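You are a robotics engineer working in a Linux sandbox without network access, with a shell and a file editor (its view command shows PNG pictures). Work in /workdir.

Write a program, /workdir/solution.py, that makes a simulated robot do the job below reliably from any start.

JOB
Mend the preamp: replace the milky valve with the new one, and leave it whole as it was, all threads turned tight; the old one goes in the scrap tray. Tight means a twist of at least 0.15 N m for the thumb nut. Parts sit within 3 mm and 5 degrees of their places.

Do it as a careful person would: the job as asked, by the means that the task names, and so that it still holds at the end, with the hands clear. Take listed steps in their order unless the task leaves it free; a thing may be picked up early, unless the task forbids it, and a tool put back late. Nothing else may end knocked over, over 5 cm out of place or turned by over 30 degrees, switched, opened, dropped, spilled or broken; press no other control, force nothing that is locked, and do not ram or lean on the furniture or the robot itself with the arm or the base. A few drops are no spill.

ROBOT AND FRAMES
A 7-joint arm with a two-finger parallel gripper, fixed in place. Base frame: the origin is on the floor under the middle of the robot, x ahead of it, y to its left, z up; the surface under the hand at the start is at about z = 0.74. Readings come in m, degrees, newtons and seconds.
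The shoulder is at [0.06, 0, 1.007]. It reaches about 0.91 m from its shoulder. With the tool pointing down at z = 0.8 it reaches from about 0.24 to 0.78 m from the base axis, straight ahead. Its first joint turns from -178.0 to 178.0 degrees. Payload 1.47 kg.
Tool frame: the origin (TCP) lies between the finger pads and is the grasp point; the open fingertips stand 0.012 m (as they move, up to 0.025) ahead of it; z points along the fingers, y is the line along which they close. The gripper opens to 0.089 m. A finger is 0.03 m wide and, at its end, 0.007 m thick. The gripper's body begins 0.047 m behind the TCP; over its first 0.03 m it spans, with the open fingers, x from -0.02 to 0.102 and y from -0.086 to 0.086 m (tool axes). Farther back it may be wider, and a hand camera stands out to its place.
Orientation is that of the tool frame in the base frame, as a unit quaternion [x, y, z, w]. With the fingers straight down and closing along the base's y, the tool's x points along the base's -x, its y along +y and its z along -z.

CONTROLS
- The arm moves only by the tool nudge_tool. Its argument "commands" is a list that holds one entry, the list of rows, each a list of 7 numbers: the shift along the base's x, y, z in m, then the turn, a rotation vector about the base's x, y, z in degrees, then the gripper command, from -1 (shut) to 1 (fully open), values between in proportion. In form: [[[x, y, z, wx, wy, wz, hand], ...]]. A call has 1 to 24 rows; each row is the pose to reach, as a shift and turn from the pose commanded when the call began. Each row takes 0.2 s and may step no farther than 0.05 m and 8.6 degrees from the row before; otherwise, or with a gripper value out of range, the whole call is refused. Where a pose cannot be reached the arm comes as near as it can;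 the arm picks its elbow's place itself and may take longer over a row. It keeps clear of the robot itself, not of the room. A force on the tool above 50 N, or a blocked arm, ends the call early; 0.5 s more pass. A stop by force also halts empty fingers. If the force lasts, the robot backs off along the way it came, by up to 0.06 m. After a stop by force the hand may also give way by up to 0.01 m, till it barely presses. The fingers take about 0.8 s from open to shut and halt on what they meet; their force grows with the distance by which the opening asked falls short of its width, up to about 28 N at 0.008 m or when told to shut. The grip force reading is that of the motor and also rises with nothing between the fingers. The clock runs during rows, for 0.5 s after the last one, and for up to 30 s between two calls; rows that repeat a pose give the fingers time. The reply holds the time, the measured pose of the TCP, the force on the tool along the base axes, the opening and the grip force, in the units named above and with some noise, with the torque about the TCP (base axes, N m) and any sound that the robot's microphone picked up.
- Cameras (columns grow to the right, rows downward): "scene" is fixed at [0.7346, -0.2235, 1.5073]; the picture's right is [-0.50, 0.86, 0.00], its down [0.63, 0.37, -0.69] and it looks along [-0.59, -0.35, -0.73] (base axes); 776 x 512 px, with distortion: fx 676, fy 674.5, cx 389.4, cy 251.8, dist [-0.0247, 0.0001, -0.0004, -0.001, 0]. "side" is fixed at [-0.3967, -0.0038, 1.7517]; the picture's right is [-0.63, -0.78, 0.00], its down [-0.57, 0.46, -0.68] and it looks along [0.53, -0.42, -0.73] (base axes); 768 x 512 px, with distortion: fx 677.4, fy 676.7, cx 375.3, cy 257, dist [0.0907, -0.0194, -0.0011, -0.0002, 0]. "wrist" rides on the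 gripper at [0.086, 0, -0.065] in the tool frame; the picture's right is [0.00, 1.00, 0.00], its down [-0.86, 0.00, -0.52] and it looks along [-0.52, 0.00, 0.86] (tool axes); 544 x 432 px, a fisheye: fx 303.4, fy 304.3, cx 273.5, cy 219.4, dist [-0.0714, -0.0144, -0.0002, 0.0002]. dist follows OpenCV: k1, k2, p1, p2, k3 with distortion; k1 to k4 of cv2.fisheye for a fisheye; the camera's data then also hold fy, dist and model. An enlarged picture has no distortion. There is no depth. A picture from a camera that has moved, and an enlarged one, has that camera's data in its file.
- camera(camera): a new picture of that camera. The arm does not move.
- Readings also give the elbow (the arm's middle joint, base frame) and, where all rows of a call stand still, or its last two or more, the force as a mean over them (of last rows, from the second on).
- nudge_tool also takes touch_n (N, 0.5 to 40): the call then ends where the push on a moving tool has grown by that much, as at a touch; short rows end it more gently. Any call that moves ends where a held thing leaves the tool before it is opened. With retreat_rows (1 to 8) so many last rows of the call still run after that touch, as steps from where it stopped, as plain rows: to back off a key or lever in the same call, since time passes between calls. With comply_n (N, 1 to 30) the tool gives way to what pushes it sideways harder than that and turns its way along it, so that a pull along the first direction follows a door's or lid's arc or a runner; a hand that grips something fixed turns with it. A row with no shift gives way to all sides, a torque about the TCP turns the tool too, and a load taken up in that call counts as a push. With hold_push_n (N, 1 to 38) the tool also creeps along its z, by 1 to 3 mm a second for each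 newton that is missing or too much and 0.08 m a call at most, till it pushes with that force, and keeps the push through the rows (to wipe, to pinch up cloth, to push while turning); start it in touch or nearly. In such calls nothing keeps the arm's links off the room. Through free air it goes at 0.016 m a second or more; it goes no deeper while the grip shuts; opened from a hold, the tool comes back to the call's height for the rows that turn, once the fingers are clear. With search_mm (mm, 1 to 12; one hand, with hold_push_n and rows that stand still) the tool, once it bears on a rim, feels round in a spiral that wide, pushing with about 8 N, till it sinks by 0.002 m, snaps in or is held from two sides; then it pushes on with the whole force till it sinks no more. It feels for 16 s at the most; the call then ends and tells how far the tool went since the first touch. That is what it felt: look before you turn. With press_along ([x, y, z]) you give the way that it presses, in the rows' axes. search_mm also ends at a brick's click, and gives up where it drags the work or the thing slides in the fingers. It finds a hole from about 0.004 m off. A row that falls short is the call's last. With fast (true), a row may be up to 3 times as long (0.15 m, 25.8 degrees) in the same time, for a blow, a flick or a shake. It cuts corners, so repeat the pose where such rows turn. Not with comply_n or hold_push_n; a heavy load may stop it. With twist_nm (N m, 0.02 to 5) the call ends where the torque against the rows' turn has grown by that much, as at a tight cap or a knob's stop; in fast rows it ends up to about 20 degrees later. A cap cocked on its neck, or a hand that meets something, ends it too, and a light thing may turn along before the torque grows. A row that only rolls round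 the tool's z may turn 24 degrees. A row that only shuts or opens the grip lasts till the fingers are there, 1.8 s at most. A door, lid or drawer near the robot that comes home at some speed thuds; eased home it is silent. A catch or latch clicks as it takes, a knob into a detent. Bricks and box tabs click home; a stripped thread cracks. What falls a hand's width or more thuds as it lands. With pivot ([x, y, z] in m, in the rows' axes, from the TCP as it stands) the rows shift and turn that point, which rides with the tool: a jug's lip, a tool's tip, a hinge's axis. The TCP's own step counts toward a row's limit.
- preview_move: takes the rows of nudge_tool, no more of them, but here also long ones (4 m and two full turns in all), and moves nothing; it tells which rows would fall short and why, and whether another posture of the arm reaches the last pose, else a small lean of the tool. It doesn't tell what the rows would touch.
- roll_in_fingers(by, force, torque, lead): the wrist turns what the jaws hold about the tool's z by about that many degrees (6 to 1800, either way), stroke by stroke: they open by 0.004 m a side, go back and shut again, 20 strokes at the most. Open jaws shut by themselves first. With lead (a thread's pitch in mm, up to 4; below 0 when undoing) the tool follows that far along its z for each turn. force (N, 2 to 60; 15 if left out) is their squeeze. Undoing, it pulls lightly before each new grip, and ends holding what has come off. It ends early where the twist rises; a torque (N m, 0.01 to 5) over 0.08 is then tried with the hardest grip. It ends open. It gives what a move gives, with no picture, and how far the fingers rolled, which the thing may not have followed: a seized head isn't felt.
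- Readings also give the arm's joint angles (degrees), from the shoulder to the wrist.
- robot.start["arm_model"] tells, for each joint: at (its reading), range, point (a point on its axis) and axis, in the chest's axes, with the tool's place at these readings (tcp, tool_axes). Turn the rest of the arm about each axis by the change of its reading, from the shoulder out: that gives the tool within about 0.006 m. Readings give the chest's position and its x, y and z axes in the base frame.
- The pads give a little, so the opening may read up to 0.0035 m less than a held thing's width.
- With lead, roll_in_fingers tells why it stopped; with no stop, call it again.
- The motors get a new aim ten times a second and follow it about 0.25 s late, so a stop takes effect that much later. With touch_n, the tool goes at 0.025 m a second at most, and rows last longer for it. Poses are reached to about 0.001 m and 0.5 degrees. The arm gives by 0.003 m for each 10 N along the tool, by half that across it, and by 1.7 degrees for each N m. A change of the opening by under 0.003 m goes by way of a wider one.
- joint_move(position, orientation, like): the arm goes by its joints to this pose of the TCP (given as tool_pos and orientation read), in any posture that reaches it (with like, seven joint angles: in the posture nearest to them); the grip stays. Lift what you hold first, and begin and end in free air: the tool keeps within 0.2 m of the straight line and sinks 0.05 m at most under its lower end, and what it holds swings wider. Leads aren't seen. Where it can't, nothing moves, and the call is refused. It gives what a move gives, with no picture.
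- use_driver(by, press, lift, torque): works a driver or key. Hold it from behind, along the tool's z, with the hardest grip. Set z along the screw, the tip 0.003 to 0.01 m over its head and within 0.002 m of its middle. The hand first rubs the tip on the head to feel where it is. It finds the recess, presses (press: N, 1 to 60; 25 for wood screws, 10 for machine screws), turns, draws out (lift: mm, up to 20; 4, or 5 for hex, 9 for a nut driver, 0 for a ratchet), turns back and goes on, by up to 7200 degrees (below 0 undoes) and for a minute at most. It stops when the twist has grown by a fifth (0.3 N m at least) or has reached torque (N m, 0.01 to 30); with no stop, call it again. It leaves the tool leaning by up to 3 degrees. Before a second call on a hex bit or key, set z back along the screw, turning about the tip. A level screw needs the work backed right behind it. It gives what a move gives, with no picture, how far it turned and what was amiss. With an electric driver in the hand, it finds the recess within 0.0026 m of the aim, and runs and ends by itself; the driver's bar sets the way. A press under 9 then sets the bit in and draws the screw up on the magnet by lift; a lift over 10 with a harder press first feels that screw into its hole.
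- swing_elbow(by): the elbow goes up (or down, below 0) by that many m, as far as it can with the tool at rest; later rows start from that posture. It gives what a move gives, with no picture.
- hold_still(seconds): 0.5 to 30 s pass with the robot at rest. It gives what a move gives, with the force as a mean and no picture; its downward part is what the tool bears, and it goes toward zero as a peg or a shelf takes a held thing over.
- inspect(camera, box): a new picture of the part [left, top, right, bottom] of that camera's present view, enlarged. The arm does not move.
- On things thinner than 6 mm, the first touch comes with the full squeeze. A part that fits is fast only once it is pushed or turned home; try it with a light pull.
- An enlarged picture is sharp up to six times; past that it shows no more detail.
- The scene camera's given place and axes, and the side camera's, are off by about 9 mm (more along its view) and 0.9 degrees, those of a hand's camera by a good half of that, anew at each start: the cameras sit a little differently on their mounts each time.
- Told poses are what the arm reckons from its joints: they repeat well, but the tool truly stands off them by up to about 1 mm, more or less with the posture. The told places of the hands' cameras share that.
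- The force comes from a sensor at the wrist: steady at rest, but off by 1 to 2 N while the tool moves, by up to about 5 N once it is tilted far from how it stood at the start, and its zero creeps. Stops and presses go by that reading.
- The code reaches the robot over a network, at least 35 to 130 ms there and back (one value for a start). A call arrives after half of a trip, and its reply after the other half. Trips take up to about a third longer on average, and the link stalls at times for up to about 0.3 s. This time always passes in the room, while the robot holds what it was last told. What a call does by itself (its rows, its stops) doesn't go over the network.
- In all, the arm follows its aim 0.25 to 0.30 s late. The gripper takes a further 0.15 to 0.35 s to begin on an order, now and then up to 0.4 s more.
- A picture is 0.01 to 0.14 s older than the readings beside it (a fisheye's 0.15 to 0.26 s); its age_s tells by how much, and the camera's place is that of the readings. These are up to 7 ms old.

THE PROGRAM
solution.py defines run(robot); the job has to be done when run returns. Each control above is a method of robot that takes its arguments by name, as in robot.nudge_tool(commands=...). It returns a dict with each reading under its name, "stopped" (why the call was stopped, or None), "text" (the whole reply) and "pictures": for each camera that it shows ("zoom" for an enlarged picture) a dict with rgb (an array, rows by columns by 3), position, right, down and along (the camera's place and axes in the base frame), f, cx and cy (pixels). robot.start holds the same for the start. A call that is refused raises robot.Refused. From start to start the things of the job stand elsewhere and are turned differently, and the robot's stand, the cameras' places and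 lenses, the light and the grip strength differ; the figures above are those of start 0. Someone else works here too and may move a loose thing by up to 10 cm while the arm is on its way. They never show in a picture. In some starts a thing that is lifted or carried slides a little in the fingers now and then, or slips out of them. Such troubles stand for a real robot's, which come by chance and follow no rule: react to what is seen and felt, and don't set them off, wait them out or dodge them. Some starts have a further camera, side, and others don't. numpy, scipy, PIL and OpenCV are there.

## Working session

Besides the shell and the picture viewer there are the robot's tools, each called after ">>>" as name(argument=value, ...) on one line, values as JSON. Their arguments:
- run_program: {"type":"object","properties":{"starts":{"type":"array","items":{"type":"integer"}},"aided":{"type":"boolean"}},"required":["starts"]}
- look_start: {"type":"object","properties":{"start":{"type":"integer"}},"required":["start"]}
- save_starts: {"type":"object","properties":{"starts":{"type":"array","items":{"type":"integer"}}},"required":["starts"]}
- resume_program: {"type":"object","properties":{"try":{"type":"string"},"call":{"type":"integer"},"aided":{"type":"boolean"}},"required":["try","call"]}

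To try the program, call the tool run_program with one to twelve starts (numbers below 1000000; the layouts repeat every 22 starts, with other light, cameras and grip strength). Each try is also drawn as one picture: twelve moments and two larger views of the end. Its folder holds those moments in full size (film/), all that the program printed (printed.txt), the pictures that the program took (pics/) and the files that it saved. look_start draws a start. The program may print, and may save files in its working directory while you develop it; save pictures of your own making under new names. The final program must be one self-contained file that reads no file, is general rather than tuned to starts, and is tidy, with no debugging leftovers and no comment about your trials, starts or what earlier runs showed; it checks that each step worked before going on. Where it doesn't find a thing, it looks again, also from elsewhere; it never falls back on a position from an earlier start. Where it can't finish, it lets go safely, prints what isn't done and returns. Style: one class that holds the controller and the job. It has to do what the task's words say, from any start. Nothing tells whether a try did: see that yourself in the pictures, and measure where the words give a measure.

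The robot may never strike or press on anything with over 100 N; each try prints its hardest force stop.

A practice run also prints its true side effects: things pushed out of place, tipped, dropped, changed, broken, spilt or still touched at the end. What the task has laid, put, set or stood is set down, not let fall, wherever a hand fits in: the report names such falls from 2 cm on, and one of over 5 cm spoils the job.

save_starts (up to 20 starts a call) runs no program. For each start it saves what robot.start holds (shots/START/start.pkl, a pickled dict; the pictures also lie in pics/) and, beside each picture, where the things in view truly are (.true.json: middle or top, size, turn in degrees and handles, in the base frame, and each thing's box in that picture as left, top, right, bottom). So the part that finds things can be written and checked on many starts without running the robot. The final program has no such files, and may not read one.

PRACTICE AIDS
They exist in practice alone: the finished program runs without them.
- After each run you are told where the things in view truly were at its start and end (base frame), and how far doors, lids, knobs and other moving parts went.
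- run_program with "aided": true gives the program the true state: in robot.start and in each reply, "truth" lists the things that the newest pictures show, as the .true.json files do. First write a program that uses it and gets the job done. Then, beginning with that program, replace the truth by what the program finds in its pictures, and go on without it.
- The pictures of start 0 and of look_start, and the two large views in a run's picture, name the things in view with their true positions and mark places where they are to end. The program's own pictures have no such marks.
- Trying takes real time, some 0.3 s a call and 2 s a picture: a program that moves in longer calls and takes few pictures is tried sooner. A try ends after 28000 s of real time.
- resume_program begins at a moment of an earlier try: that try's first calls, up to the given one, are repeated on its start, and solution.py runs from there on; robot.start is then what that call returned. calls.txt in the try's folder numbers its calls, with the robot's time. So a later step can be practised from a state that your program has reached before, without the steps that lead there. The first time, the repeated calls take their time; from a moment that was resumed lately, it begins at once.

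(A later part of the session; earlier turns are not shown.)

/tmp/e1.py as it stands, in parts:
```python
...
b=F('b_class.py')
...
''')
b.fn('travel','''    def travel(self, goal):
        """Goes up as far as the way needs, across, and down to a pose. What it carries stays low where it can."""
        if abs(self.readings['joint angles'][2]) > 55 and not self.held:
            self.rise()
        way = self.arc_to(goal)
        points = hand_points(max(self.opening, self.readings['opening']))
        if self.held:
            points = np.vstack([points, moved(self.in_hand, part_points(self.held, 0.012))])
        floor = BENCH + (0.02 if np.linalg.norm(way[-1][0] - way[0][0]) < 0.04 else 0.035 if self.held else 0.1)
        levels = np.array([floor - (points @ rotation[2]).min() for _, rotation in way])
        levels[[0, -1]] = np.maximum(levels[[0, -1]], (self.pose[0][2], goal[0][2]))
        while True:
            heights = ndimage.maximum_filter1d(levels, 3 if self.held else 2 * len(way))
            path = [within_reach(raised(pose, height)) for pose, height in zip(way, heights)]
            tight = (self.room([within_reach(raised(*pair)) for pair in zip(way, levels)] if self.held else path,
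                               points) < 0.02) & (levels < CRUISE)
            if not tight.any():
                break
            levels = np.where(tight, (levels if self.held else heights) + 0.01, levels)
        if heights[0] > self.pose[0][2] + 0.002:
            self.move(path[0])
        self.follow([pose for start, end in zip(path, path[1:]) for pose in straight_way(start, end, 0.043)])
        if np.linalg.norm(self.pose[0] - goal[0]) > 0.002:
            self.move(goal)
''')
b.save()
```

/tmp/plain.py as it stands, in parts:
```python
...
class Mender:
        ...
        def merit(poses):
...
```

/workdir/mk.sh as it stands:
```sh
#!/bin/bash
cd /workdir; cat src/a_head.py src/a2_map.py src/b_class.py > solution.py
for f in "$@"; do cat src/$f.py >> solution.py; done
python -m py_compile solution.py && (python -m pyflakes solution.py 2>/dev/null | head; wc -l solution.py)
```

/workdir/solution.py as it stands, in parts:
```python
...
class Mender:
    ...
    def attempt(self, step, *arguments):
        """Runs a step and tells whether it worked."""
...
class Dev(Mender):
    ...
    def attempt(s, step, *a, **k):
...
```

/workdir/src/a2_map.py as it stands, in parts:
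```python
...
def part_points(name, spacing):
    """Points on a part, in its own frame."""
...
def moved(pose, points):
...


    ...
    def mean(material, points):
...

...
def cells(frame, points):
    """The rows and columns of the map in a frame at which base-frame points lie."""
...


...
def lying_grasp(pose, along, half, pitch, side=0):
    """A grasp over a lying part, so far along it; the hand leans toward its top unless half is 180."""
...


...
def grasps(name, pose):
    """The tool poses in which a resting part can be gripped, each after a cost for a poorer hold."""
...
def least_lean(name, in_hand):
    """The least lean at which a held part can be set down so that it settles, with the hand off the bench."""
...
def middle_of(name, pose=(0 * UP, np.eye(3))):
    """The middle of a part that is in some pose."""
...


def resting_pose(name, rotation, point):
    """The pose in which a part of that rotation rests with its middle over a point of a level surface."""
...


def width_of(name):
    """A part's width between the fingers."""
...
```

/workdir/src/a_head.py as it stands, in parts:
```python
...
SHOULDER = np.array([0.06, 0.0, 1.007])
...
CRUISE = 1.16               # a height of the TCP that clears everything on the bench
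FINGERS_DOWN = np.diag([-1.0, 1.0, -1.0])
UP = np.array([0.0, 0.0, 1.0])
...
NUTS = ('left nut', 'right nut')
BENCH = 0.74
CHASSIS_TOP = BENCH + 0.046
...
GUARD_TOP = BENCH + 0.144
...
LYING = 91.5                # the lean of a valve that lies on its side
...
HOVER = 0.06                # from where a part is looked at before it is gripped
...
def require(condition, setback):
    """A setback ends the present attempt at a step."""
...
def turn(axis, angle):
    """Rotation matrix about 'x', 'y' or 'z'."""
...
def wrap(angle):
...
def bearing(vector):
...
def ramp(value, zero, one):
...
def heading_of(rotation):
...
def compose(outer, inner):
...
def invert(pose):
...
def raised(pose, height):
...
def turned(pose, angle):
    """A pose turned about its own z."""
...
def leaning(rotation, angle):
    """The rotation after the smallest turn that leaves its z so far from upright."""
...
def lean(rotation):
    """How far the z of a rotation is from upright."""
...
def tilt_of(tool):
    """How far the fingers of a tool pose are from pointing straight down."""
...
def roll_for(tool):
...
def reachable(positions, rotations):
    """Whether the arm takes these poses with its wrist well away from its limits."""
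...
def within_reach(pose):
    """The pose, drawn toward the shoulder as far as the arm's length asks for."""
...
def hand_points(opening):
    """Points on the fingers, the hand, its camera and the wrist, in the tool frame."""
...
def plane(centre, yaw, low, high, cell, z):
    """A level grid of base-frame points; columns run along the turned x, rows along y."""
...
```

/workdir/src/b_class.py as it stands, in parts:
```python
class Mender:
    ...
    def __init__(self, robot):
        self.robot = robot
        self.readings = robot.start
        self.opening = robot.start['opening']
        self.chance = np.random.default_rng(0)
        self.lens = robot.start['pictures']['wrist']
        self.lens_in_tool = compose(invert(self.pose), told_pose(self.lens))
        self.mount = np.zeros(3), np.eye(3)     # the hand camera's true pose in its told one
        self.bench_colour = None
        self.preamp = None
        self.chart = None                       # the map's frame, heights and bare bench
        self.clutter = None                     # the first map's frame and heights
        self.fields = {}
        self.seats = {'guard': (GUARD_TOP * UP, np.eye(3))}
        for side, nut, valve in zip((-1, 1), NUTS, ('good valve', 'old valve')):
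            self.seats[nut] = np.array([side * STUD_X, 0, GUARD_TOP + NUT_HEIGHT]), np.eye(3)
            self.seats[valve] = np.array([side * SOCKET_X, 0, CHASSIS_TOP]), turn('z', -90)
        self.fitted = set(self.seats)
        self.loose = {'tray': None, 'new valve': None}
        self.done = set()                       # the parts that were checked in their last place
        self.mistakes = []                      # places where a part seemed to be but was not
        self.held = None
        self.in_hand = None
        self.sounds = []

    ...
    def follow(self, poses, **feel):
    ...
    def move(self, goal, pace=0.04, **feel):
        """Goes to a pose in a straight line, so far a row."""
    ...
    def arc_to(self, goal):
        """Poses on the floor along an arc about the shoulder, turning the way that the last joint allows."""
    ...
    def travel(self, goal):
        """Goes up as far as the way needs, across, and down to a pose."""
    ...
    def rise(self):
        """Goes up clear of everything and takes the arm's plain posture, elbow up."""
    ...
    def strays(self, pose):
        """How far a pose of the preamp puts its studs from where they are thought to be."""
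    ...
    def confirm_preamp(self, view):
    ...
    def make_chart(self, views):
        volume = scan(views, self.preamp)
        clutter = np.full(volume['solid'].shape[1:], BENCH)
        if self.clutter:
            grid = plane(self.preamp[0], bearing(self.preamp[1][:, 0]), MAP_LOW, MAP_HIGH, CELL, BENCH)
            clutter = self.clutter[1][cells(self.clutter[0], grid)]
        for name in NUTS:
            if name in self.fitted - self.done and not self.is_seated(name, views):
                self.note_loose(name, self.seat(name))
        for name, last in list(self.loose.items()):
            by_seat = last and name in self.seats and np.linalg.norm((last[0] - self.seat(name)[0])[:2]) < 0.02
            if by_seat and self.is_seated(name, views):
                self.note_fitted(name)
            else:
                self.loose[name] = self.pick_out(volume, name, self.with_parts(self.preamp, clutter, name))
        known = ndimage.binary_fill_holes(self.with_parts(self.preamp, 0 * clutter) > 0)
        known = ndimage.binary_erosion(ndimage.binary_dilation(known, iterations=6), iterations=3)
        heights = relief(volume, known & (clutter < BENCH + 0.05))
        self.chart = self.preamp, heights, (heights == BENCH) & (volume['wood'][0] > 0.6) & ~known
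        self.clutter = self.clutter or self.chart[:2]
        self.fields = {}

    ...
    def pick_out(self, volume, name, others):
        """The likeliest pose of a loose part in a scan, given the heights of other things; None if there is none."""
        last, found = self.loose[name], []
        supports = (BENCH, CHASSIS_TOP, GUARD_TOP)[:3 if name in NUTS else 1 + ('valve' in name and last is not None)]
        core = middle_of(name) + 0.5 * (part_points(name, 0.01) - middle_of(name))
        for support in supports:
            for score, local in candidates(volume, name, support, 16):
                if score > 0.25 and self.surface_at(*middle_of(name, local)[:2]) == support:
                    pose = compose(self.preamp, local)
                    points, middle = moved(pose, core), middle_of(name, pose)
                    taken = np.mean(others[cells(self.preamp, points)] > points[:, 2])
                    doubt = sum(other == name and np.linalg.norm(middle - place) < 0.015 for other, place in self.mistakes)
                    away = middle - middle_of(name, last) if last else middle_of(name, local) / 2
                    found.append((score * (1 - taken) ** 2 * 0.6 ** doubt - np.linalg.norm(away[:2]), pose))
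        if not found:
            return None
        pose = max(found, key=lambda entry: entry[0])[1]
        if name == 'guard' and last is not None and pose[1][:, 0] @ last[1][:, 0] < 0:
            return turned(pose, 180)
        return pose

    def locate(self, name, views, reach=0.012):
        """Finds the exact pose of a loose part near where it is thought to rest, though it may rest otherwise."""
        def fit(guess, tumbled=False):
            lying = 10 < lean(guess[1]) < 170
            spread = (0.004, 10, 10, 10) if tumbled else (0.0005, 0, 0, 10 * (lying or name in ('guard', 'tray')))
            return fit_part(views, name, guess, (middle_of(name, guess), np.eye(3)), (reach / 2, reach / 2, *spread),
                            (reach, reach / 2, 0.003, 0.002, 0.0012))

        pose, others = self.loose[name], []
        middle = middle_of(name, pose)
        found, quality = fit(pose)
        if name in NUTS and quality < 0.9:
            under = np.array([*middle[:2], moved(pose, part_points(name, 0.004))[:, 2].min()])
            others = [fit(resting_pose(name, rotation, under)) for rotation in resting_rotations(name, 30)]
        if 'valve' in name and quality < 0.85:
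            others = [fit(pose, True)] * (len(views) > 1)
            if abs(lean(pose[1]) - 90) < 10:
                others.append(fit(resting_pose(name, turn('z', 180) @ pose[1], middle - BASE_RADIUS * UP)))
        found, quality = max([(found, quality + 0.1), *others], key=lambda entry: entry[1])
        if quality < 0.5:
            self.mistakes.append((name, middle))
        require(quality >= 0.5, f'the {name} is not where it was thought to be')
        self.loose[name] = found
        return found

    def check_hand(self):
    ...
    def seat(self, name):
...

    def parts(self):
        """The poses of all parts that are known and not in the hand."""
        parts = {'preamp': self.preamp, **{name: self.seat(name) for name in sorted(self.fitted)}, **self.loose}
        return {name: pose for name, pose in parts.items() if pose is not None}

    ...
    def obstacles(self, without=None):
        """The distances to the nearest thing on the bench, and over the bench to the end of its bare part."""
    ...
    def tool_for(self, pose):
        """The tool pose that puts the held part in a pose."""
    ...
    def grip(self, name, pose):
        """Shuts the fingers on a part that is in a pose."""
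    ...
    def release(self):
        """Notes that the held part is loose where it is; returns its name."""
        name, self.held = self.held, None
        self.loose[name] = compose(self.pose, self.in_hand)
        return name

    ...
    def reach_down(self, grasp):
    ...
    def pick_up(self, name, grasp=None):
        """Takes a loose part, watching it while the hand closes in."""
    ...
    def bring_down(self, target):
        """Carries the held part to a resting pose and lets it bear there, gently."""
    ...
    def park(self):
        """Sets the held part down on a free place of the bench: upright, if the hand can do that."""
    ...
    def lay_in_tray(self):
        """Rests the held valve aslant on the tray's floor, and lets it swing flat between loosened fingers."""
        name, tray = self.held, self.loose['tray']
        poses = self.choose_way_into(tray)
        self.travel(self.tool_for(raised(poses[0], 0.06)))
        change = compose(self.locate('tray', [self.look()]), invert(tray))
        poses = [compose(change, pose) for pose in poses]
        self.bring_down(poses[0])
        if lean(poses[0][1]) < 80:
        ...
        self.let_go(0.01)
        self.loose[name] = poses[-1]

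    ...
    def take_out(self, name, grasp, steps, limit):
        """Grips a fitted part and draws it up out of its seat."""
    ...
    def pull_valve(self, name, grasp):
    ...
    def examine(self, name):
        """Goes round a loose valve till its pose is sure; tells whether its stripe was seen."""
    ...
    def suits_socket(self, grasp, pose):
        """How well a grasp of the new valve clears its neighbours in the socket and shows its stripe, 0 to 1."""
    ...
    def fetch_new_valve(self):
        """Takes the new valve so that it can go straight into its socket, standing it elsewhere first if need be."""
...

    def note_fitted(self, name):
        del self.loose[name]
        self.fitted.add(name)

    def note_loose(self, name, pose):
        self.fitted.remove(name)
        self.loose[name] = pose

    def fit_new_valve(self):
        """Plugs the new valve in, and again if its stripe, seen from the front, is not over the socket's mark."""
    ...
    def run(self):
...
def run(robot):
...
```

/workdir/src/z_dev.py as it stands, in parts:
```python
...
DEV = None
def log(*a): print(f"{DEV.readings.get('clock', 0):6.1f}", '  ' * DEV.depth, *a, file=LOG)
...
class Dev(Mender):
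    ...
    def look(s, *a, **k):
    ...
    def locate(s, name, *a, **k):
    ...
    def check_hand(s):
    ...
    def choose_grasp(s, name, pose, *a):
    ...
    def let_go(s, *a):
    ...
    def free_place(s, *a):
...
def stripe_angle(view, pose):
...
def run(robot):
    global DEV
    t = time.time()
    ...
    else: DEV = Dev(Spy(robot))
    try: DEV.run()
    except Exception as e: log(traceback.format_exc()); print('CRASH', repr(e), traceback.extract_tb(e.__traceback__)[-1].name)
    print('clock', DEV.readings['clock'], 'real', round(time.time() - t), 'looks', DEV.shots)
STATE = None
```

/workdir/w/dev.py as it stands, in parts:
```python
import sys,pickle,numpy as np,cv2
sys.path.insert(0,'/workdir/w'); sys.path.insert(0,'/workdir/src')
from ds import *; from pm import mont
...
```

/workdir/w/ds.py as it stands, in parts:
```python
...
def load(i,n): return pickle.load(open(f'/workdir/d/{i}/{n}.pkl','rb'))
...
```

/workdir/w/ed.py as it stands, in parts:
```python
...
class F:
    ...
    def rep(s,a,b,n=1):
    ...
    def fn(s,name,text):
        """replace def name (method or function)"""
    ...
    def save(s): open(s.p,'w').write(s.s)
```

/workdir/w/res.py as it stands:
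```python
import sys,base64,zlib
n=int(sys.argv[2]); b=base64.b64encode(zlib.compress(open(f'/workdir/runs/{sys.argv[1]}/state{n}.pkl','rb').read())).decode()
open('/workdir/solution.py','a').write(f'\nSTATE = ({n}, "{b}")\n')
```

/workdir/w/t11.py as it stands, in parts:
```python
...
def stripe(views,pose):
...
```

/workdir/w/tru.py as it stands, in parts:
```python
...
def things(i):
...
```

```bash
cd /workdir && python - <<'EOF'
s=open('/tmp/e1.py').read()
i=s.index("b.fn('travel'")
s=s[:i]+r"""
b.fn('travel','''    def travel(self, goal):
        \"\"\"Goes up as far as the way needs, across, and down to a pose. What it carries stays low where it can.\"\"\"
        if abs(self.readings['joint angles'][2]) > 55 and not self.held:
            self.rise()
        way = self.arc_to(goal)
        points = hand_points(max(self.opening, self.readings['opening']))
        if self.held:
            points = np.vstack([points, moved(self.in_hand, part_points(self.held, 0.012))])
        floor = BENCH + (0.02 if np.linalg.norm(way[-1][0] - way[0][0]) < 0.04 else 0.035 if self.held else 0.1)
        levels = [self.clear_level(pose, points, floor) for pose in way]
        levels[0], levels[-1] = max(levels[0], self.pose[0][2]), max(levels[-1], goal[0][2])
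        levels = ndimage.maximum_filter1d(levels, 3 if self.held else 2 * len(way))
        path = [within_reach(raised(pose, level)) for pose, level in zip(way, levels)]
        if levels[0] > self.pose[0][2] + 0.002:
            self.move(path[0])
        self.follow([pose for start, end in zip(path, path[1:]) for pose in straight_way(start, end, 0.043)])
        if np.linalg.norm(self.pose[0] - goal[0]) > 0.002:
            self.move(goal)
''')
b.rep('''    def room_for_hand(''','''    def clear_level(self, pose, points, floor):
        \"\"\"How far a pose must be raised for the points that ride with it to be above a floor and have room.\"\"\"
        level = floor - moved(pose, points)[:, 2].min()
        while level < CRUISE and self.room([within_reach(raised(pose, level))], points)[0] < 0.02:
            level += 0.01
        return level

    def room_for_hand(''')
b.fn('strays','')
b.rep("self.strays(pose) < 0.003","apart('guard', pose, self.preamp) < 0.0035")
b.rep("self.strays(pose) > 0.002","apart('guard', pose, self.preamp) > 0.0023")
b.fn('choose_grasp','''    def choose_grasp(self, name, pose, merit=None):
        \"\"\"The grasp with the best hold, room and further merit, out of those that have room enough.\"\"\"
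        costs, options = zip(*grasps(name, pose))
        scores = [(merit(grasp, pose) if merit else 0) - cost - tilt_of(grasp) / 60 + min(space, 0.025) / 0.025
                  - abs(roll_for(grasp) - self.roll) / 1500 + self.chance.uniform(0, 0.02) if space >= 0.004 else -99
                  for cost, grasp, space in zip(costs, options, self.room_for_hand(options, name))]
        require(max(scores) > -99, f'there is no room to grip the {name}')
        return options[int(np.argmax(scores))]
''')
b.fn('free_place','''    def free_place(self, rotation):
        \"\"\"A pose for the held part, in any yaw, on bare bench: near by, but well away from other things.\"\"\"
        name, frame, spare = self.held, self.chart[0], self.obstacles()[1]
        points = plane(frame[0], bearing(frame[1][:, 0]), (-0.3, -0.24), (0.3, 0.16), 0.02, BENCH).reshape(-1, 3)
        points = points[spare[cells(frame, points)] > 0.025]
        require(len(points), 'there is no bare place on the bench')
        hand = moved(self.tool_for(resting_pose(name, rotation, 0 * UP)), hand_points(width_of(name) + 0.02))
        lift = max(0, 0.002 - hand[:, 2].min()) * UP
        options = [(position + point, turned) for position, turned in
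                   [resting_pose(name, turn('z', yaw) @ rotation, lift) for yaw in range(0, 360, 15)] for point in points]
        shape, wanted = part_points(name, 0.02), 0.1 if 'valve' in name else 0.05
        cloud = np.array([moved(pose, shape) for pose in options])
        space, middle = spare[cells(frame, cloud)].min(1), cloud.mean(1)
        tools = [self.tool_for(pose) for pose in options]
        stacked = tuple(map(np.array, zip(*tools)))
        rolls = roll_for(stacked)
        scores = (2 * np.minimum(space, wanted) / wanted - 99 * ((space < 0.012) | ~reachable(*stacked))
                  - np.linalg.norm((middle - self.pose[0])[:, :2], axis=1) + self.chance.uniform(0, 0.03, len(options))
                  - 3 * ramp(np.abs(np.linalg.norm((middle - SHOULDER)[:, :2], axis=1) - 0.46), 0.1, 0.25)
                  - np.abs(rolls - self.roll) / 1000 - ramp(np.abs(rolls), 130, 200))
        if self.loose.get('new valve'):
            scores -= ramp(np.linalg.norm(cloud - self.loose['new valve'][0], axis=2).min(1), 0.16, 0.05)
        best = np.argsort(-scores)[:1200]
        room = self.room_for_hand([tools[index] for index in best], name)
        if name != 'old valve' and 45 < lean(rotation) < 135:
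            again = [raised(lying_grasp(options[index], middle_of(name)[2], 0, 55), 0.003) for index in best]
            room = np.minimum(room, self.room_for_hand(again, name))
        scores = scores[best] + np.minimum(room, 0.04) / 0.04 - 99 * (room < 0.004)
        require(scores.max() > -50, f'there is no room to put the {name} down')
        return options[best[scores.argmax()]]
''')
b.fn('pick_up','''    def pick_up(self, name, merit=None):
        \"\"\"Takes a loose part, watching it while the hand closes in.\"\"\"
        require(self.loose[name], f'the {name} was not found')
        self.opening = width_of(name) + 0.02
        for height in (HOVER, 0.04, 0.04, 0.04):
            expected = self.loose[name]
            grasp = self.choose_grasp(name, expected, merit)
            self.travel(raised(grasp, height))
            found = self.locate(name, [self.look()])
            if height < HOVER and apart(name, found, expected) < 0.005:
                self.reach_down(compose(found, compose(invert(expected), grasp)))
                self.grip(name, found)
                self.move(raised(self.pose, 0.02), 0.01)
                return
        raise RuntimeError(f'the {name} does not keep still')
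''')
b.fn('park','''    def park(self):
        \"\"\"Sets the held part down on a free place of the bench, as near to upright as the hand allows.\"\"\"
        name, angle = self.held, least_lean(self.held, self.in_hand)
        target = self.free_place(leaning(FINGERS_DOWN @ self.in_hand[1], angle))
        self.bring_down(target)
        self.let_go()
        settled = min((0, 90 if name in NUTS else LYING, 180), key=lambda rest: abs(rest - angle))
        under = np.array([*middle_of(name, self.loose[name])[:2], BENCH])
        self.loose[name] = resting_pose(name, leaning(target[1], settled), under)
''')
b.rep('''    def take_off_guard(self):''','''    def in_the_way(self, name):
        \"\"\"Whether a loose nut lies on the guard, or on the chassis while the guard is off.\"\"\"
        height = middle_of(name, self.loose[name])[2] if self.loose.get(name) else BENCH
        return height > (GUARD_TOP if 'guard' in self.fitted else CHASSIS_TOP)

    def put_aside(self, name):
        self.pick_up(name, functools.partial(suits_righting, name))
        self.park()

    def take_off_guard(self):''')
b.rep('''                self.pull_valve(name, self.choose_grasp(name, self.seat(name)))
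            else:''','''                self.pull_valve(name)
                for pose in self.way_in(name)[::-1]:
                    self.move(pose)
            else:''')
b.fn('pull_valve','''    def pull_valve(self, name, merit=None):
        self.take_out(name, self.choose_grasp(name, self.seat(name), merit), (0.004,) * 4, 16)

    def way_in(self, name):
        \"\"\"The tool poses that bring a held valve between the studs from the preamp's front to over its socket.\"\"\"
        position, rotation = self.tool_for(raised(self.seat(name), 0.07))
        return [(position - 0.095 * self.preamp[1][:, 1], rotation), (position, rotation)]
''')
b.fn('suits_socket','''    def suits_socket(self, grasp, pose):
        \"\"\"The merit of a grasp of the new valve that clears its neighbours in the socket and shows its stripe.\"\"\"
        tool = compose(self.seat('new valve'), compose(invert(pose), grasp))
        heading = wrap(heading_of(tool[1]) - bearing(self.preamp[1][:, 0]))
        return 1.5 * (tilt_of(tool) < 5 and reachable(*tool)) * np.sqrt(ramp(abs(abs(heading - 90) - 51), 11, 3))
''')
b.fn('fetch_new_valve','''    def fetch_new_valve(self):
        \"\"\"Brings the new valve over its socket, standing it elsewhere first if the grip on it needs that.\"\"\"
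        name = 'new valve'
        for _ in range(4):
            striped = self.examine(name)
            self.pick_up(name, self.suits_socket if striped else functools.partial(suits_righting, name))
            if striped and self.suits_socket(self.pose, compose(self.pose, self.in_hand)) > 0:
                view = self.check_hand()
                angle = stripe_angle(view, compose(self.pose, self.in_hand))
                if angle is not None and abs(angle) < 12:
                    self.in_hand = turned(self.in_hand, angle)
                    front, over = self.way_in(name)
                    self.travel(front)
                    self.move(over)
                    return
            self.park()
        raise RuntimeError('the new valve cannot be gripped for its socket')
''')
b.rep('''        self.travel(self.tool_for(raised(target, 0.06)))
        self.confirm_preamp(self.look())
        socket''','''        self.move(self.tool_for(raised(target, 0.06)), 0.02)
        self.confirm_preamp(self.look())
        socket''')
b.rep("self.pull_valve(name, self.choose_grasp(name, seat, lambda grasp: 3 * self.suits_socket(grasp, seat)))","self.pull_valve(name, self.suits_socket)")
b.rep('''        corners = part_points(name, 1.0)
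        if quality < 0.4 or np.linalg.norm(moved(found, corners) - moved(target, corners), axis=1).max() > 0.004:''','''        if quality < 0.4 or apart(name, found, target) > 0.004:''')
b.rep('''        self.confirm_preamp(self.look())
        self.pick_up(name)
        position = self.seat(name)[0] + 0.006 * UP''','''        self.confirm_preamp(self.look())
        for _ in range(5):
            self.pick_up(name, functools.partial(suits_righting, name))
            if lean(FINGERS_DOWN @ self.in_hand[1]) < 3:
                break
            self.park()
        require(self.held, f'the {name} cannot be gripped upright')
        position = self.seat(name)[0] + 0.006 * UP''')
b.rep('''"Takes a nut and puts it on the end of its stud."''','''"Takes a nut, rights it if it has fallen over, and puts it on the end of its stud."''')
b.rep('''                 *[(name in self.fitted and not mended, f'take off''','''                 *[(self.in_the_way(name), f'take the loose {name} off the preamp', self.put_aside, name) for name in NUTS],
                 *[(name in self.fitted and not mended, f'take off''')
b.save()
z=F('z_dev.py')
z.rep("s.strays(p)","apart('guard', p, s.preamp)")
z.rep("DEV.__dict__.setdefault('sounds', []);","DEV.__dict__.setdefault('clutter', DEV.chart and DEV.chart[:2]);")
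z.save()
"""
open('/tmp/e1.py','w').write(s)
EOF
python /tmp/e1.py && ./mk.sh z_dev && grep -n -E '^.*(== |SETBACK|DROP)' runs/023_start52/log.txt | cut -c1-170 | head -20;  grep -n -E '^.*(== |SETBACK|DROP)' runs/023_start54/log.txt | cut -c1-170 | head -20
```

```text
1808 solution.py
1:   0.0  == recover call 0
8:  51.8  == take_off_nut left nut call 32
29: 151.2  SETBACK RuntimeError('the left nut slipped out of the fingers') ['take_off_nut', 'park', 'bring_down', '_travel', 'travel', 'move', 'follow', '_drop_nudge', 's
30: 151.2  == recover call 80
32: 185.8  DROP left nut from (-119.7,-120.5,898.9) -> (-146.4,-127.7,752.0) tilt 90 (67.5,-0.5,892.0) tilt 0
37: 185.8  == take_off_nut right nut call 103
39: 192.3  SETBACK RuntimeError('the preamp is not where it was') ['take_off_nut', 'over_seat', 'confirm_preamp', 'require'] call 106 view 24
40: 192.3  == recover call 106
46: 229.5  == take_off_nut right nut call 129
48: 236.2  SETBACK RuntimeError('the preamp is not where it was') ['take_off_nut', 'over_seat', 'confirm_preamp', 'require'] call 132 view 34
49: 236.2  == recover call 132
55: 272.6  == take_off_nut right nut call 155
57: 279.2  SETBACK RuntimeError('the preamp is not where it was') ['take_off_nut', 'over_seat', 'confirm_preamp', 'require'] call 158 view 44
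58: 279.2  == recover call 158
64: 315.7  == take_off_nut right nut call 181
66: 322.2  SETBACK RuntimeError('the preamp is not where it was') ['take_off_nut', 'over_seat', 'confirm_preamp', 'require'] call 184 view 54
67: 322.2  == recover call 184
73: 358.2  == take_off_nut right nut call 207
75: 364.7  SETBACK RuntimeError('the preamp is not where it was') ['take_off_nut', 'over_seat', 'confirm_preamp', 'require'] call 210 view 64
76: 364.7  == recover call 210
1:   0.0  == recover call 0
8:  47.3  == take_off_nut left nut call 32
33: 149.7  == take_off_nut right nut call 84
54: 240.8  SETBACK RuntimeError('the right nut slipped out of the fingers') ['take_off_nut', 'park', 'bring_down', '_travel', 'travel', 'follow', '_drop_nudge', 'nudge', 
55: 240.8  == recover call 128
62: 272.7  == take_off_guard call 151
72: 304.4  == find_milky_valve call 171
74: 322.3  == scrap_old_valve call 178
82: 353.8  SETBACK RuntimeError('the old valve slipped out of the fingers') ['scrap_old_valve', 'lay_in_tray', '_travel', 'travel', 'follow', '_drop_nudge', 'shift', '_dr
83: 353.8  == recover call 198
85: 386.8  DROP old valve from (-11.0,14.0,902.1) -> (-13.7,142.8,756.0) tilt 92
93: 386.8  == scrap_old_valve call 221
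105: 413.1  SETBACK RuntimeError('the old valve is not where it was thought to be') ['scrap_old_valve', 'pick_up', 'locate', 'locate', 'require'] call 236 view 45
106: 413.1  == recover call 236
109: 444.2  SETBACK RuntimeError('the preamp cannot be made out') ['recover', 'survey', 'study_preamp', 'require'] call 258 view 54
110: 444.2  == recover call 258
121: 488.0  == scrap_old_valve call 289
126: 506.2  SETBACK RuntimeError('the old valve is not where it was thought to be') ['scrap_old_valve', 'examine', 'locate', 'locate', 'require'] call 299 view 70
127: 506.2  == recover call 299
136: 535.8  == scrap_old_valve call 321
```

```bash
cd /workdir && cat src/x_nut.py; cat > src/x_nut.py <<'EOF'

def _run(s):
    name = [n for n in NUTS if n in s.loose and n == NUT][0]
    for _ in range(3):
        if s.attempt(s.refit_nut, name): break
        s.attempt(s.recover)
    s.attempt(s.stand_clear)
Dev.run = _run
EOF
./mk.sh z_dev x_nut; echo "NUT='left nut'" >> solution.py; python w/res.py 023_start52 103
```

```text
def _run(s):
    s.look()
    for k in range(3):
        ts = [t for t in s.robot.truth if t['name'] == 'thumb nut' and t['tilt'] > 45]
        if ts: break
        s.face(moved(s.preamp, [0.2 * (k - .5) * 2, -.13, .75]), heading_of(s.pose[1]), .25); s.look()
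    c = np.array(ts[0]['centre']); log(ts[0])
    for roll in (-135, -45, 45, 135):
        s.face(c, 180 + bearing(c - SHOULDER) - roll, 0.09)
        s.look(c, 0.035); log('view', s.shots)
Dev.run = _run
1816 solution.py
```

>>> resume_program(try="023_start52", call=103, aided=true)

```text
start 52: the program ran to its end; ended at 357 s after 98 calls; force stops 0; side effects: none; picture: runs/026_start52/film.png
truly, at the start (base frame, m): valve guard middle [0.556, 0.095, 0.859], turned -90.0 degrees; thumb nut middle [0.556, 0.163, 0.892], turned -90.0 degrees; thumb nut middle [0.556, 0.027, 0.892], turned -90.0 degrees; valve middle [0.556, 0.121, 0.828], turned -90.0 degrees; new valve middle [0.507, -0.129, 0.782], turned -11.0 degrees; milky valve middle [0.556, 0.069, 0.828], turned -90.0 degrees; scrap tray top [0.615, 0.29, 0.744], turned -74.0 degrees; pop shield middle [0.585, -0.23, 0.869], turned -40.0 degrees; stand stem middle [0.495, -0.26, 0.78], turned -90.0 degrees; stand base middle [0.54, -0.378, 0.758], turned -90.0 degrees; shield holder middle [0.585, -0.23, 0.752], turned -40.0 degrees; valve holder middle [0.418, 0.033, 0.751], turned -90.0 degrees; preamp gain knob middle [0.513, 0.031, 0.764], turned to -140.0 degrees (shut -140.0, open 140.0)
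truly, at the end (base frame, m): valve guard middle [0.556, 0.095, 0.859], turned -90.0 degrees; thumb nut middle [0.429, 0.241, 0.752], turned 82.0 degrees; thumb nut middle [0.556, 0.027, 0.892], turned -90.0 degrees; valve middle [0.556, 0.121, 0.828], turned -90.0 degrees; new valve middle [0.507, -0.129, 0.782], turned -11.0 degrees; milky valve middle [0.556, 0.069, 0.828], turned -90.0 degrees; scrap tray top [0.615, 0.29, 0.744], turned -74.0 degrees; pop shield middle [0.585, -0.23, 0.869], turned -40.0 degrees; stand stem middle [0.495, -0.26, 0.78], turned -90.0 degrees; shield holder middle [0.585, -0.23, 0.752], turned -40.0 degrees; stand base middle [0.54, -0.378, 0.758], turned -90.0 degrees
truly, parts that move: preamp gain knob turns from -140 (shut) to 140 (open) degrees: -140 at the start, -140 to -140 on the way, -140 at the end; red power switch turns from -14 (shut) to 14 (open) degrees: -14 at the start, -14 to -14 on the way, -14 at the end; desktop synth cutoff knob turns from -140 (shut) to 140 (open) degrees: 75 at the start, 75 to 75 on the way, 75 at the end; desktop synth volume knob turns from -140 (shut) to 140 (open) degrees: -60 at the start, -60 to -60 on the way, -60 at the end
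Setback: the fingers missed the left nut.
Setback: the left nut is not where it was thought to be.
Setback: the left nut is not where it was thought to be.
clock 357.0 real 222 looks 58
```

```bash
cd /workdir && cut -c1-200 runs/026_start52/log.txt | head -70
```

```text
 185.8  == refit_nut left nut call 103
 190.8  fit_preamp v24 q0.96 stray 0.5
 190.8  fit_preamp v24 q0.96 stray 0.5
 190.8  grasp left nut h -180 lean 20 room 4 arm [  0.63  21.49  53.76 108.73]
 196.4  fit left nut v25 q0.49 moved (-2.1,-12.2,-0.1)
 196.4  fit left nut v25 q0.48 moved (-2.1,-12.2,-0.1)
 196.4  fit left nut v25 q0.38 moved (-0.2,3.1,-0.0)
 196.4  fit left nut v25 q0.38 moved (-6.1,-0.7,0.0)
 196.4  fit left nut v25 q0.31 moved (-6.0,0.2,-0.0)
 196.4  fit left nut v25 q0.47 moved (-2.9,-0.7,0.0)
 196.4  fit left nut v25 q0.30 moved (-4.1,0.2,-0.1)
 196.4  fit left nut v25 q0.34 moved (-2.2,-4.2,-0.0)
 196.4  fit left nut v25 q0.42 moved (7.7,3.0,0.1)
 196.4  fit left nut v25 q0.36 moved (-0.4,-6.3,-0.1)
 196.4  fit left nut v25 q0.27 moved (-1.7,2.6,0.0)
 196.4  fit left nut v25 q0.44 moved (-1.0,11.6,0.1)
 196.4  fit left nut v25 q0.29 moved (-7.2,-1.0,-0.0)
 196.4  fit left nut v25 q0.25 moved (1.8,1.7,-0.0)
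 196.4  fit left nut v25 q0.32 moved (-1.7,-6.9,-0.0)
 196.4  located left nut at (-323.8,113.9,747.9) lean 0.0 err (241.8,177.2,-4.1) tilt 90 yaw -172
 196.4  grasp left nut h -180 lean 20 room 4 arm [  0.62  22.17  52.02 107.05]
 199.6  fit left nut v26 q0.45 moved (-2.3,-1.6,0.1)
 199.6  fit left nut v26 q0.45 moved (-2.3,-1.6,0.1)
 199.6  fit left nut v26 q0.39 moved (-5.8,-5.3,-0.0)
 199.6  fit left nut v26 q0.23 moved (-2.4,-5.1,-0.0)
 199.6  fit left nut v26 q0.35 moved (-3.0,-4.4,-0.1)
 199.6  fit left nut v26 q0.35 moved (-1.8,10.4,0.1)
 199.6  fit left nut v26 q0.37 moved (-1.1,-2.3,-0.0)
 199.6  fit left nut v26 q0.35 moved (1.6,-2.4,0.0)
 199.6  fit left nut v26 q0.32 moved (1.1,-4.6,-0.0)
 199.6  fit left nut v26 q0.40 moved (-0.8,-3.8,0.0)
 199.6  fit left nut v26 q0.38 moved (-3.2,-0.9,-0.0)
 199.6  fit left nut v26 q0.24 moved (-1.1,-12.5,-0.1)
 199.6  fit left nut v26 q0.27 moved (-4.9,-1.8,-0.0)
 199.6  fit left nut v26 q0.36 moved (-4.3,-2.8,0.0)
 199.6  fit left nut v26 q0.36 moved (-5.7,-8.3,0.0)
 199.6  located left nut at (-322.3,111.6,748.0) lean 0.0 err (239.5,175.6,-4.0) tilt 90 yaw -172
 202.4  ! 114 {} z 0.7724 F [-0.3, 0.1, 1.2] stopped in row 1: the held thing left the tool; the commanded pose is now the measured one
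 204.3  SETBACK RuntimeError('the fingers missed the left nut') ['refit_nut', 'start_nut', 'pick_up', 'grip', 'require'] call 114 view 26
 204.3  == recover call 114
 244.0  fit_preamp v35 q0.77 stray 0.3
 244.0  chart tray at (-196.0,60.0,754.0) lean 0.0
 244.0  chart new valve at (220.0,-44.0,782.5) lean 0.0 err (5.3,3.5,0.5) tilt 0 yaw 11
 244.0  chart left nut at (-336.0,116.0,748.0) lean 0.0 err (243.9,189.4,-4.0) tilt 90 yaw -172
 244.0  preamp at (0.0,0.0,859.5) lean 0.0 err (0.6,-0.5,0.5) tilt 0 yaw -0 mount (-2.4,-0.9,-10.0)
 244.0  == refit_nut left nut call 138
 252.3  fit_preamp v36 q0.96 stray 1.0
 252.3  fit_preamp v36 q0.96 stray 1.0
 252.3  grasp left nut h 170 lean 20 room 4 arm [  0.61  20.67  46.83 118.49]
 257.7  fit left nut v37 q0.39 moved (-1.4,-10.4,-0.1)
 257.7  fit left nut v37 q0.37 moved (-1.4,-10.1,-0.1)
 257.7  fit left nut v37 q0.40 moved (-7.3,3.3,0.0)
 257.7  fit left nut v37 q0.33 moved (-1.4,0.2,0.0)
 257.7  fit left nut v37 q0.39 moved (-5.4,0.4,-0.1)
 257.7  fit left nut v37 q0.45 moved (-0.6,-0.6,-0.0)
 257.7  fit left nut v37 q0.33 moved (1.7,0.8,0.0)
 257.7  fit left nut v37 q0.33 moved (0.8,-2.6,0.0)
 257.7  fit left nut v37 q0.47 moved (0.1,2.2,0.0)
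 257.7  fit left nut v37 q0.31 moved (-0.4,-2.4,-0.0)
 257.7  fit left nut v37 q0.30 moved (-1.6,-1.2,-0.1)
 257.7  fit left nut v37 q0.40 moved (-1.4,4.3,0.0)
 257.7  fit left nut v37 q0.29 moved (-4.7,-1.7,-0.1)
 257.7  fit left nut v37 q0.22 moved (0.6,2.9,0.0)
 257.7  fit left nut v37 q0.34 moved (0.5,-5.7,-0.0)
 257.7  SETBACK RuntimeError('the left nut is not where it was thought to be') ['refit_nut', 'start_nut', 'pick_up', 'locate', 'locate', 'require'] call 144 view 37
 257.7  == recover call 144
 295.3  fit_preamp v46 q0.76 stray 0.2
 295.3  chart tray at (-196.0,60.0,754.0) lean 0.0
 295.3  chart new valve at (224.0,-48.0,782.5) lean 0.0 err (1.3,-0.5,0.5) tilt 0 yaw 11
 295.3  chart left nut at (-336.0,116.0,748.0) lean 0.0 err (243.9,189.4,-4.0) tilt 90 yaw -172
```

```bash
cd /workdir && python - <<'EOF'
import re,glob,collections
Q=collections.defaultdict(list)
for f in glob.glob('runs/02[023]_*/log.txt'):
    L=open(f).read().split('\n')
    for i,l in enumerate(L):
        m=re.search(r'located (.*?) at .* err \(([-\d.]+),([-\d.]+),([-\d.]+)\)',l)
        if m and max(abs(float(x)) for x in m.groups()[1:])<3:
            q=[]; j=i-1
            while ' fit ' in L[j]: q.append(float(re.search(r' q([\d.]+)',L[j]).group(1))); j-=1
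            Q[m.group(1).split()[-1]].append((max(q),f.split('/')[1],re.search(r' v(\d+)',L[i-1]).group(1)))
for k,v in Q.items(): print(k,len(v),sorted(v)[:8], sorted(v)[len(v)//2][0])
EOF
```

```text
tray 139 [(0.71, '023_start54', '128'), (0.73, '022_start16', '22'), (0.73, '023_start54', '80'), (0.75, '022_start20', '26'), (0.78, '020_start13', '26'), (0.78, '022_start23', '26'), (0.79, '022_start16', '24'), (0.79, '022_start16', '26')] 0.98
valve 186 [(0.42, '023_start51', '43'), (0.43, '023_start51', '91'), (0.53, '023_start55', '77'), (0.54, '023_start51', '103'), (0.54, '023_start51', '115'), (0.54, '023_start51', '127'), (0.54, '023_start51', '55'), (0.54, '023_start51', '79')] 0.9
guard 54 [(0.97, '020_start3', '39'), (0.97, '022_start23', '51'), (0.97, '023_start44', '54'), (0.97, '023_start44', '55'), (0.98, '020_start7', '40'), (0.98, '022_start19', '43'), (0.98, '022_start22', '41'), (0.98, '022_start32', '68')] 1.0
nut 92 [(0.85, '022_start14', '44'), (0.85, '022_start14', '61'), (0.85, '022_start40', '52'), (0.85, '023_start46', '77'), (0.88, '020_start11', '69'), (0.88, '020_start17', '53'), (0.9, '022_start40', '53'), (0.93, '020_start6', '59')] 1.0
```

```bash
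cd /workdir && cat > /tmp/e2.py <<'EOF'
import sys; sys.path.insert(0,'/workdir/w')
from ed import F
b=F('b_class.py')
b.rep('''        self.done = set()  ''','''        self.traces = {}                        # where each loose part was last known for sure to be
        self.done = set()  ''')
b.rep('''        for name, last in list(self.loose.items()):
            by_seat''','''        for name in list(self.loose):
            last = self.traces.get(name)
            by_seat''')
b.rep("last, found = self.loose[name], []","last, found = self.traces.get(name), []")
b.rep('''        found, quality = max([(found, quality + 0.1), *others], key=lambda entry: entry[1])
        if quality < 0.5:
            self.mistakes.append((name, middle))
        require(quality >= 0.5, f'the {name} is not where it was thought to be')
        self.loose[name] = found
        return found
''','''        found, quality = max([(found, quality), *[other for other in others if other[1] > quality + 0.1]],
                             key=lambda entry: entry[1])
        if quality < (0.4 if 'valve' in name else 0.6):
            self.mistakes.append((name, middle))
            raise RuntimeError(f'the {name} is not where it was thought to be')
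        self.note_loose(name, found)
        return found
''')
b.rep('''        self.loose[name] = compose(self.pose, self.in_hand)
        return name''','''        self.note_loose(name, compose(self.pose, self.in_hand))
        return name''')
b.rep("self.loose[name] = resting_pose(name, leaning(target[1], settled), under)","self.note_loose(name, resting_pose(name, leaning(target[1], settled), under))")
b.rep("        self.loose[name] = poses[-1]","        self.note_loose(name, poses[-1])")
b.fn('note_loose','')
b.fn('note_fitted','')
b.rep('''    def parts(self):''','''    def note_fitted(self, name):
        del self.loose[name]
        self.fitted.add(name)

    def note_loose(self, name, pose):
        self.fitted.discard(name)
        self.loose[name] = self.traces[name] = pose

    def parts(self):''')
b.save()
z=F('z_dev.py')
z.rep("DEV.__dict__.setdefault('clutter', DEV.chart and DEV.chart[:2]);","")
z.save()
EOF
python /tmp/e2.py; cat > w/res.py <<'EOF'
import sys,base64,zlib,pickle,re,os
d=f'/workdir/runs/{sys.argv[1]}'; n=int(sys.argv[2]); st=pickle.load(open(f'{d}/state{n}.pkl','rb'))
if 'clutter' not in st and st['chart']:
    first=int(re.search(r'== take_off_nut left nut call (\d+)',open(d+'/log.txt').read()).group(1))
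    st['clutter']=pickle.load(open(f'{d}/state{first}.pkl','rb'))['chart'][:2]; st['mistakes']=[]
st.setdefault('traces',{k:v for k,v in st['loose'].items() if v})
for k in ('truths','all_truth'): st.pop(k,None)
b=base64.b64encode(zlib.compress(pickle.dumps(st))).decode()
open('/workdir/solution.py','a').write(f'\nSTATE = ({n}, "{b}")\nRECOVER_FIRST = {len(sys.argv)>3}\n')
EOF
python - <<'EOF'
import sys; sys.path.insert(0,'/workdir/w')
from ed import F
z=F('z_dev.py')
z.rep("    try: DEV.run()\n","    try:\n        if STATE and RECOVER_FIRST: DEV.attempt(DEV.recover)\n        DEV.run()\n")
z.save()
EOF
./mk.sh z_dev x_nut; echo "NUT='left nut'" >> solution.py; python w/res.py 023_start52 80 r
```

```text
1821 solution.py
```

>>> resume_program(try="023_start52", call=80, aided=true)

```text
start 52: the program ran to its end; ended at 355 s after 119 calls; force stops 0; side effects: none; picture: runs/027_start52/film.png
truly, at the start (base frame, m): valve guard middle [0.556, 0.095, 0.859], turned -90.0 degrees; thumb nut middle [0.556, 0.163, 0.892], turned -90.0 degrees; thumb nut middle [0.556, 0.027, 0.892], turned -90.0 degrees; valve middle [0.556, 0.121, 0.828], turned -90.0 degrees; new valve middle [0.507, -0.129, 0.782], turned -11.0 degrees; milky valve middle [0.556, 0.069, 0.828], turned -90.0 degrees; scrap tray top [0.615, 0.29, 0.744], turned -74.0 degrees; pop shield middle [0.585, -0.23, 0.869], turned -40.0 degrees; stand stem middle [0.495, -0.26, 0.78], turned -90.0 degrees; stand base middle [0.54, -0.378, 0.758], turned -90.0 degrees; shield holder middle [0.585, -0.23, 0.752], turned -40.0 degrees; valve holder middle [0.418, 0.033, 0.751], turned -90.0 degrees; preamp gain knob middle [0.513, 0.031, 0.764], turned to -140.0 degrees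 (shut -140.0, open 140.0)
truly, at the end (base frame, m): valve guard middle [0.556, 0.095, 0.859], turned -90.0 degrees; thumb nut middle [0.556, 0.163, 0.892], turned 92.0 degrees; thumb nut middle [0.556, 0.027, 0.892], turned -90.0 degrees; valve middle [0.556, 0.121, 0.828], turned -90.0 degrees; new valve middle [0.507, -0.129, 0.782], turned -11.0 degrees; milky valve middle [0.556, 0.069, 0.828], turned -90.0 degrees; scrap tray top [0.615, 0.29, 0.744], turned -74.0 degrees; valve preamp middle [0.58, 0.095, 0.817], turned -90.0 degrees; preamp gain knob middle [0.513, 0.031, 0.764], turned to -140.0 degrees (shut -140.0, open 140.0); scrap tray middle [0.615, 0.29, 0.754], turned -74.0 degrees
truly, parts that move: preamp gain knob turns from -140 (shut) to 140 (open) degrees: -140 at the start, -140 to -140 on the way, -140 at the end; red power switch turns from -14 (shut) to 14 (open) degrees: -14 at the start, -14 to -14 on the way, -14 at the end; desktop synth cutoff knob turns from -140 (shut) to 140 (open) degrees: 75 at the start, 75 to 75 on the way, 75 at the end; desktop synth volume knob turns from -140 (shut) to 140 (open) degrees: -60 at the start, -60 to -60 on the way, -60 at the end
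clock 354.8 real 314 looks 33
```

```bash
cd /workdir && cat > w/lg.sh <<'EOF'
#!/bin/bash
# condensed log: lg.sh 027_start52 [width]
python - "$@" <<'PY'
import sys,re
L=open(f'/workdir/runs/{sys.argv[1]}/log.txt').read().split('\n'); w=int(sys.argv[2]) if len(sys.argv)>2 else 170
qs=[]
for l in L:
    m=re.search(r' fit (\w+ ?\w*) v(\d+) q([\d.]+)',l)
    if m: qs.append((m.group(3),m.group(2))); continue
    if ' twist ' in l or 'fit_preamp' in l and float(re.search(r' q([\d.]+)',l).group(1))>.6 or 'chart tray' in l or 'draw_up False' in l: continue
    l=re.sub(r'stopped in row (\d+): ',r'r\1 ',l).replace('; the commanded pose is now the measured one','').replace("RuntimeError",'')
    l=re.sub(r' +',' ',l)
    if qs: l+=f' [v{qs[0][1]} q{qs[0][0]}'+(f' best{max(qs)[0]}/{len(qs)}' if len(qs)>1 else '')+']'; qs=[]
    print(l[:w])
PY
EOF
chmod +x w/lg.sh; w/lg.sh 027_start52 | head -60
```

```text
 151.2 == recover call 80
 186.3 chart new valve at (228.0,-52.0,782.5) lean 0.0 err (-2.7,-4.5,0.5) tilt 0 yaw 11
 186.3 chart left nut at (-144.0,-124.0,748.0) lean 0.0 err (3.7,-2.4,-4.0) tilt 90 yaw -172
 186.3 preamp at (0.0,0.0,859.5) lean 0.0 err (0.6,-0.5,0.5) tilt 0 yaw -0 mount (-2.4,-0.9,-10.0)
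 186.3 == refit_nut left nut call 103
 193.7 grasp left nut h -150 lean 0 room 27 arm [ 0.37 0. 29.41 92.63]
 198.4 located left nut at (-145.4,-127.4,751.9) lean 90.0 err (0.3,-1.0,-0.1) tilt 90 yaw -89 [v25 q0.62 best1.00/15]
 198.4 grasp left nut h -97 lean 0 room 32 arm [ 0.37 0. 29.61 40.17]
 204.1 located left nut at (-145.2,-127.0,751.8) lean 90.0 err (0.7,-1.2,-0.2) tilt 90 yaw -90 [v26 q1.00]
 210.1 place left nut (-200.0,-212.0,752.0) h -90 room 104 arm [ 0.33 0.01 27.09 46.45]
 213.0 in hand left nut change (-0.1,0.4,-0.2) at (-199.4,-220.6,787.0) lean 90.0 err (0.2,-0.9,-0.0) tilt 90 yaw 179 [v27 q1.00]
 215.9 ! 122 {'touch_n': 3} z 0.7691 F [-0.5, 0.0, 1.1] r8 the force on the tool changed by as much as was asked; the commanded pose now lies on the row's line, as far al
 218.0 lower gap 0.2 push 1.1
 218.0 let go at [0.3403 0.2951 0.7691] F [-0.5, 0.0, 1.1] grip 27.4 0.0248
 222.1 grasp left nut h 90 lean 60 room 38 arm [ 0.54 25.66 96.95 -160.72]
 231.7 located left nut at (-200.5,-219.1,751.9) lean 90.0 err (1.6,0.2,-0.1) tilt 90 yaw -180 [v28 q0.84 best0.84/15]
 231.7 grasp left nut h 90 lean 60 room 35 arm [ 0.54 25.76 96.97 -160.62]
 234.6 located left nut at (-200.6,-218.8,751.8) lean 90.0 err (2.0,0.3,-0.2) tilt 90 yaw 180 [v29 q0.86 best0.86/15]
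 240.2 place left nut (-200.0,-197.3,758.3) h 90 room 142 arm [ 0.31 23.04 18.6 -112.38]
 243.5 in hand left nut change (1.7,0.1,-0.0) at (-200.8,-201.1,785.9) lean 19.9 err (-0.3,0.5,0.9) tilt 20 yaw -162 [v30 q1.00]
 246.3 ! 140 {'touch_n': 3} z 0.7688 F [0.0, 0.2, 1.0] r8 the force on the tool changed by as much as was asked; the commanded pose now lies on the row's line, as far alo
 248.6 lower gap -0.3 push 1.0
 248.6 let go at [0.3495 0.2939 0.7688] F [0.0, 0.2, 1.0] grip 27.9 0.0248
 252.7 grasp left nut h 80 lean 0 room 126 arm [ 0.34 0. 27.59 -125.28]
 254.6 located left nut at (-199.5,-201.5,747.9) lean 0.0 err (0.2,0.2,-0.1) tilt 0 yaw -164 [v31 q1.00]
 254.6 grasp left nut h 80 lean 0 room 126 arm [ 0.34 0. 27.5 -125.1 ]
 257.6 located left nut at (-199.8,-201.1,747.9) lean 0.0 err (0.6,0.5,-0.1) tilt 0 yaw -164 [v32 q1.00]
 267.9 in hand left nut change (-0.8,0.2,-0.2) at (-66.9,0.5,923.4) lean 0.3 err (0.1,-0.6,-0.6) tilt 0 yaw -170 [v33 q0.52]
 269.1 ! 156 {'touch_n': 5} z 0.916 F [-0.4, 0.1, 1.0] r10 the force on the tool changed by as much as was asked; the commanded pose now lies on the row's line, as far al
 271.8 lower gap -1.3 push 1.0
 335.7 ! 184 {'twist_nm': 0.1} z 0.9104 F [0.5, -1.9, 0.3] r12 the torque grew by the amount asked
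 348.7 tighten 0.250 grip 27.6 [0.0, 0.06, 0.08, 0.01, 0.07, 0.11, 0.1, 0.13, 0.25]
 351.6 == stand_clear call 197
```

```bash
cd /workdir && ./mk.sh z_dev x_nut; echo "NUT='right nut'" >> solution.py; python w/res.py 023_start54 128 r
```

```text
1821 solution.py
```

>>> resume_program(try="023_start54", call=128, aided=true)

```text
start 54: the program ran to its end; ended at 497 s after 153 calls; force stops 0; side effects: none; picture: runs/028_start54/film.png
truly, at the start (base frame, m): valve guard middle [0.566, -0.291, 0.859], turned -135.0 degrees; thumb nut middle [0.614, -0.243, 0.892], turned -135.0 degrees; thumb nut middle [0.518, -0.339, 0.892], turned -135.0 degrees; valve middle [0.585, -0.272, 0.828], turned -135.0 degrees; new valve middle [0.668, -0.443, 0.782], turned -96.0 degrees; milky valve middle [0.548, -0.309, 0.828], turned -135.0 degrees; scrap tray top [0.745, -0.171, 0.744], turned -133.0 degrees; pop shield middle [0.357, -0.541, 0.869], turned -85.0 degrees; stand stem middle [0.272, -0.499, 0.78], turned -135.0 degrees; valve holder middle [0.431, -0.413, 0.751], turned -118.0 degrees; preamp gain knob middle [0.491, -0.306, 0.764], turned to -140.0 degrees (shut -140.0, open 140.0)
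truly, at the end (base frame, m): valve guard middle [0.566, -0.291, 0.859], turned -135.0 degrees; thumb nut middle [0.608, -0.106, 0.748], turned -75.0 degrees; thumb nut middle [0.518, -0.339, 0.892], turned 67.0 degrees; valve middle [0.585, -0.272, 0.828], turned -135.0 degrees; new valve middle [0.668, -0.443, 0.782], turned -96.0 degrees; milky valve middle [0.548, -0.309, 0.828], turned -135.0 degrees; scrap tray top [0.745, -0.171, 0.744], turned -133.0 degrees; pop shield middle [0.357, -0.541, 0.869], turned -85.0 degrees; valve preamp middle [0.583, -0.308, 0.817], turned -135.0 degrees; preamp gain knob middle [0.491, -0.306, 0.764], turned to -140.0 degrees (shut -140.0, open 140.0); valve holder middle [0.431, -0.413, 0.751], turned -118.0 degrees
truly, parts that move: preamp gain knob turns from -140 (shut) to 140 (open) degrees: -140 at the start, -140 to -140 on the way, -140 at the end; red power switch turns from -14 (shut) to 14 (open) degrees: -14 at the start, -14 to -14 on the way, -14 at the end; desktop synth cutoff knob turns from -140 (shut) to 140 (open) degrees: 75 at the start, 75 to 75 on the way, 75 at the end; desktop synth volume knob turns from -140 (shut) to 140 (open) degrees: -60 at the start, -60 to -60 on the way, -60 at the end
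Setback: the right nut slipped out of the fingers.
clock 496.9 real 475 looks 47
```

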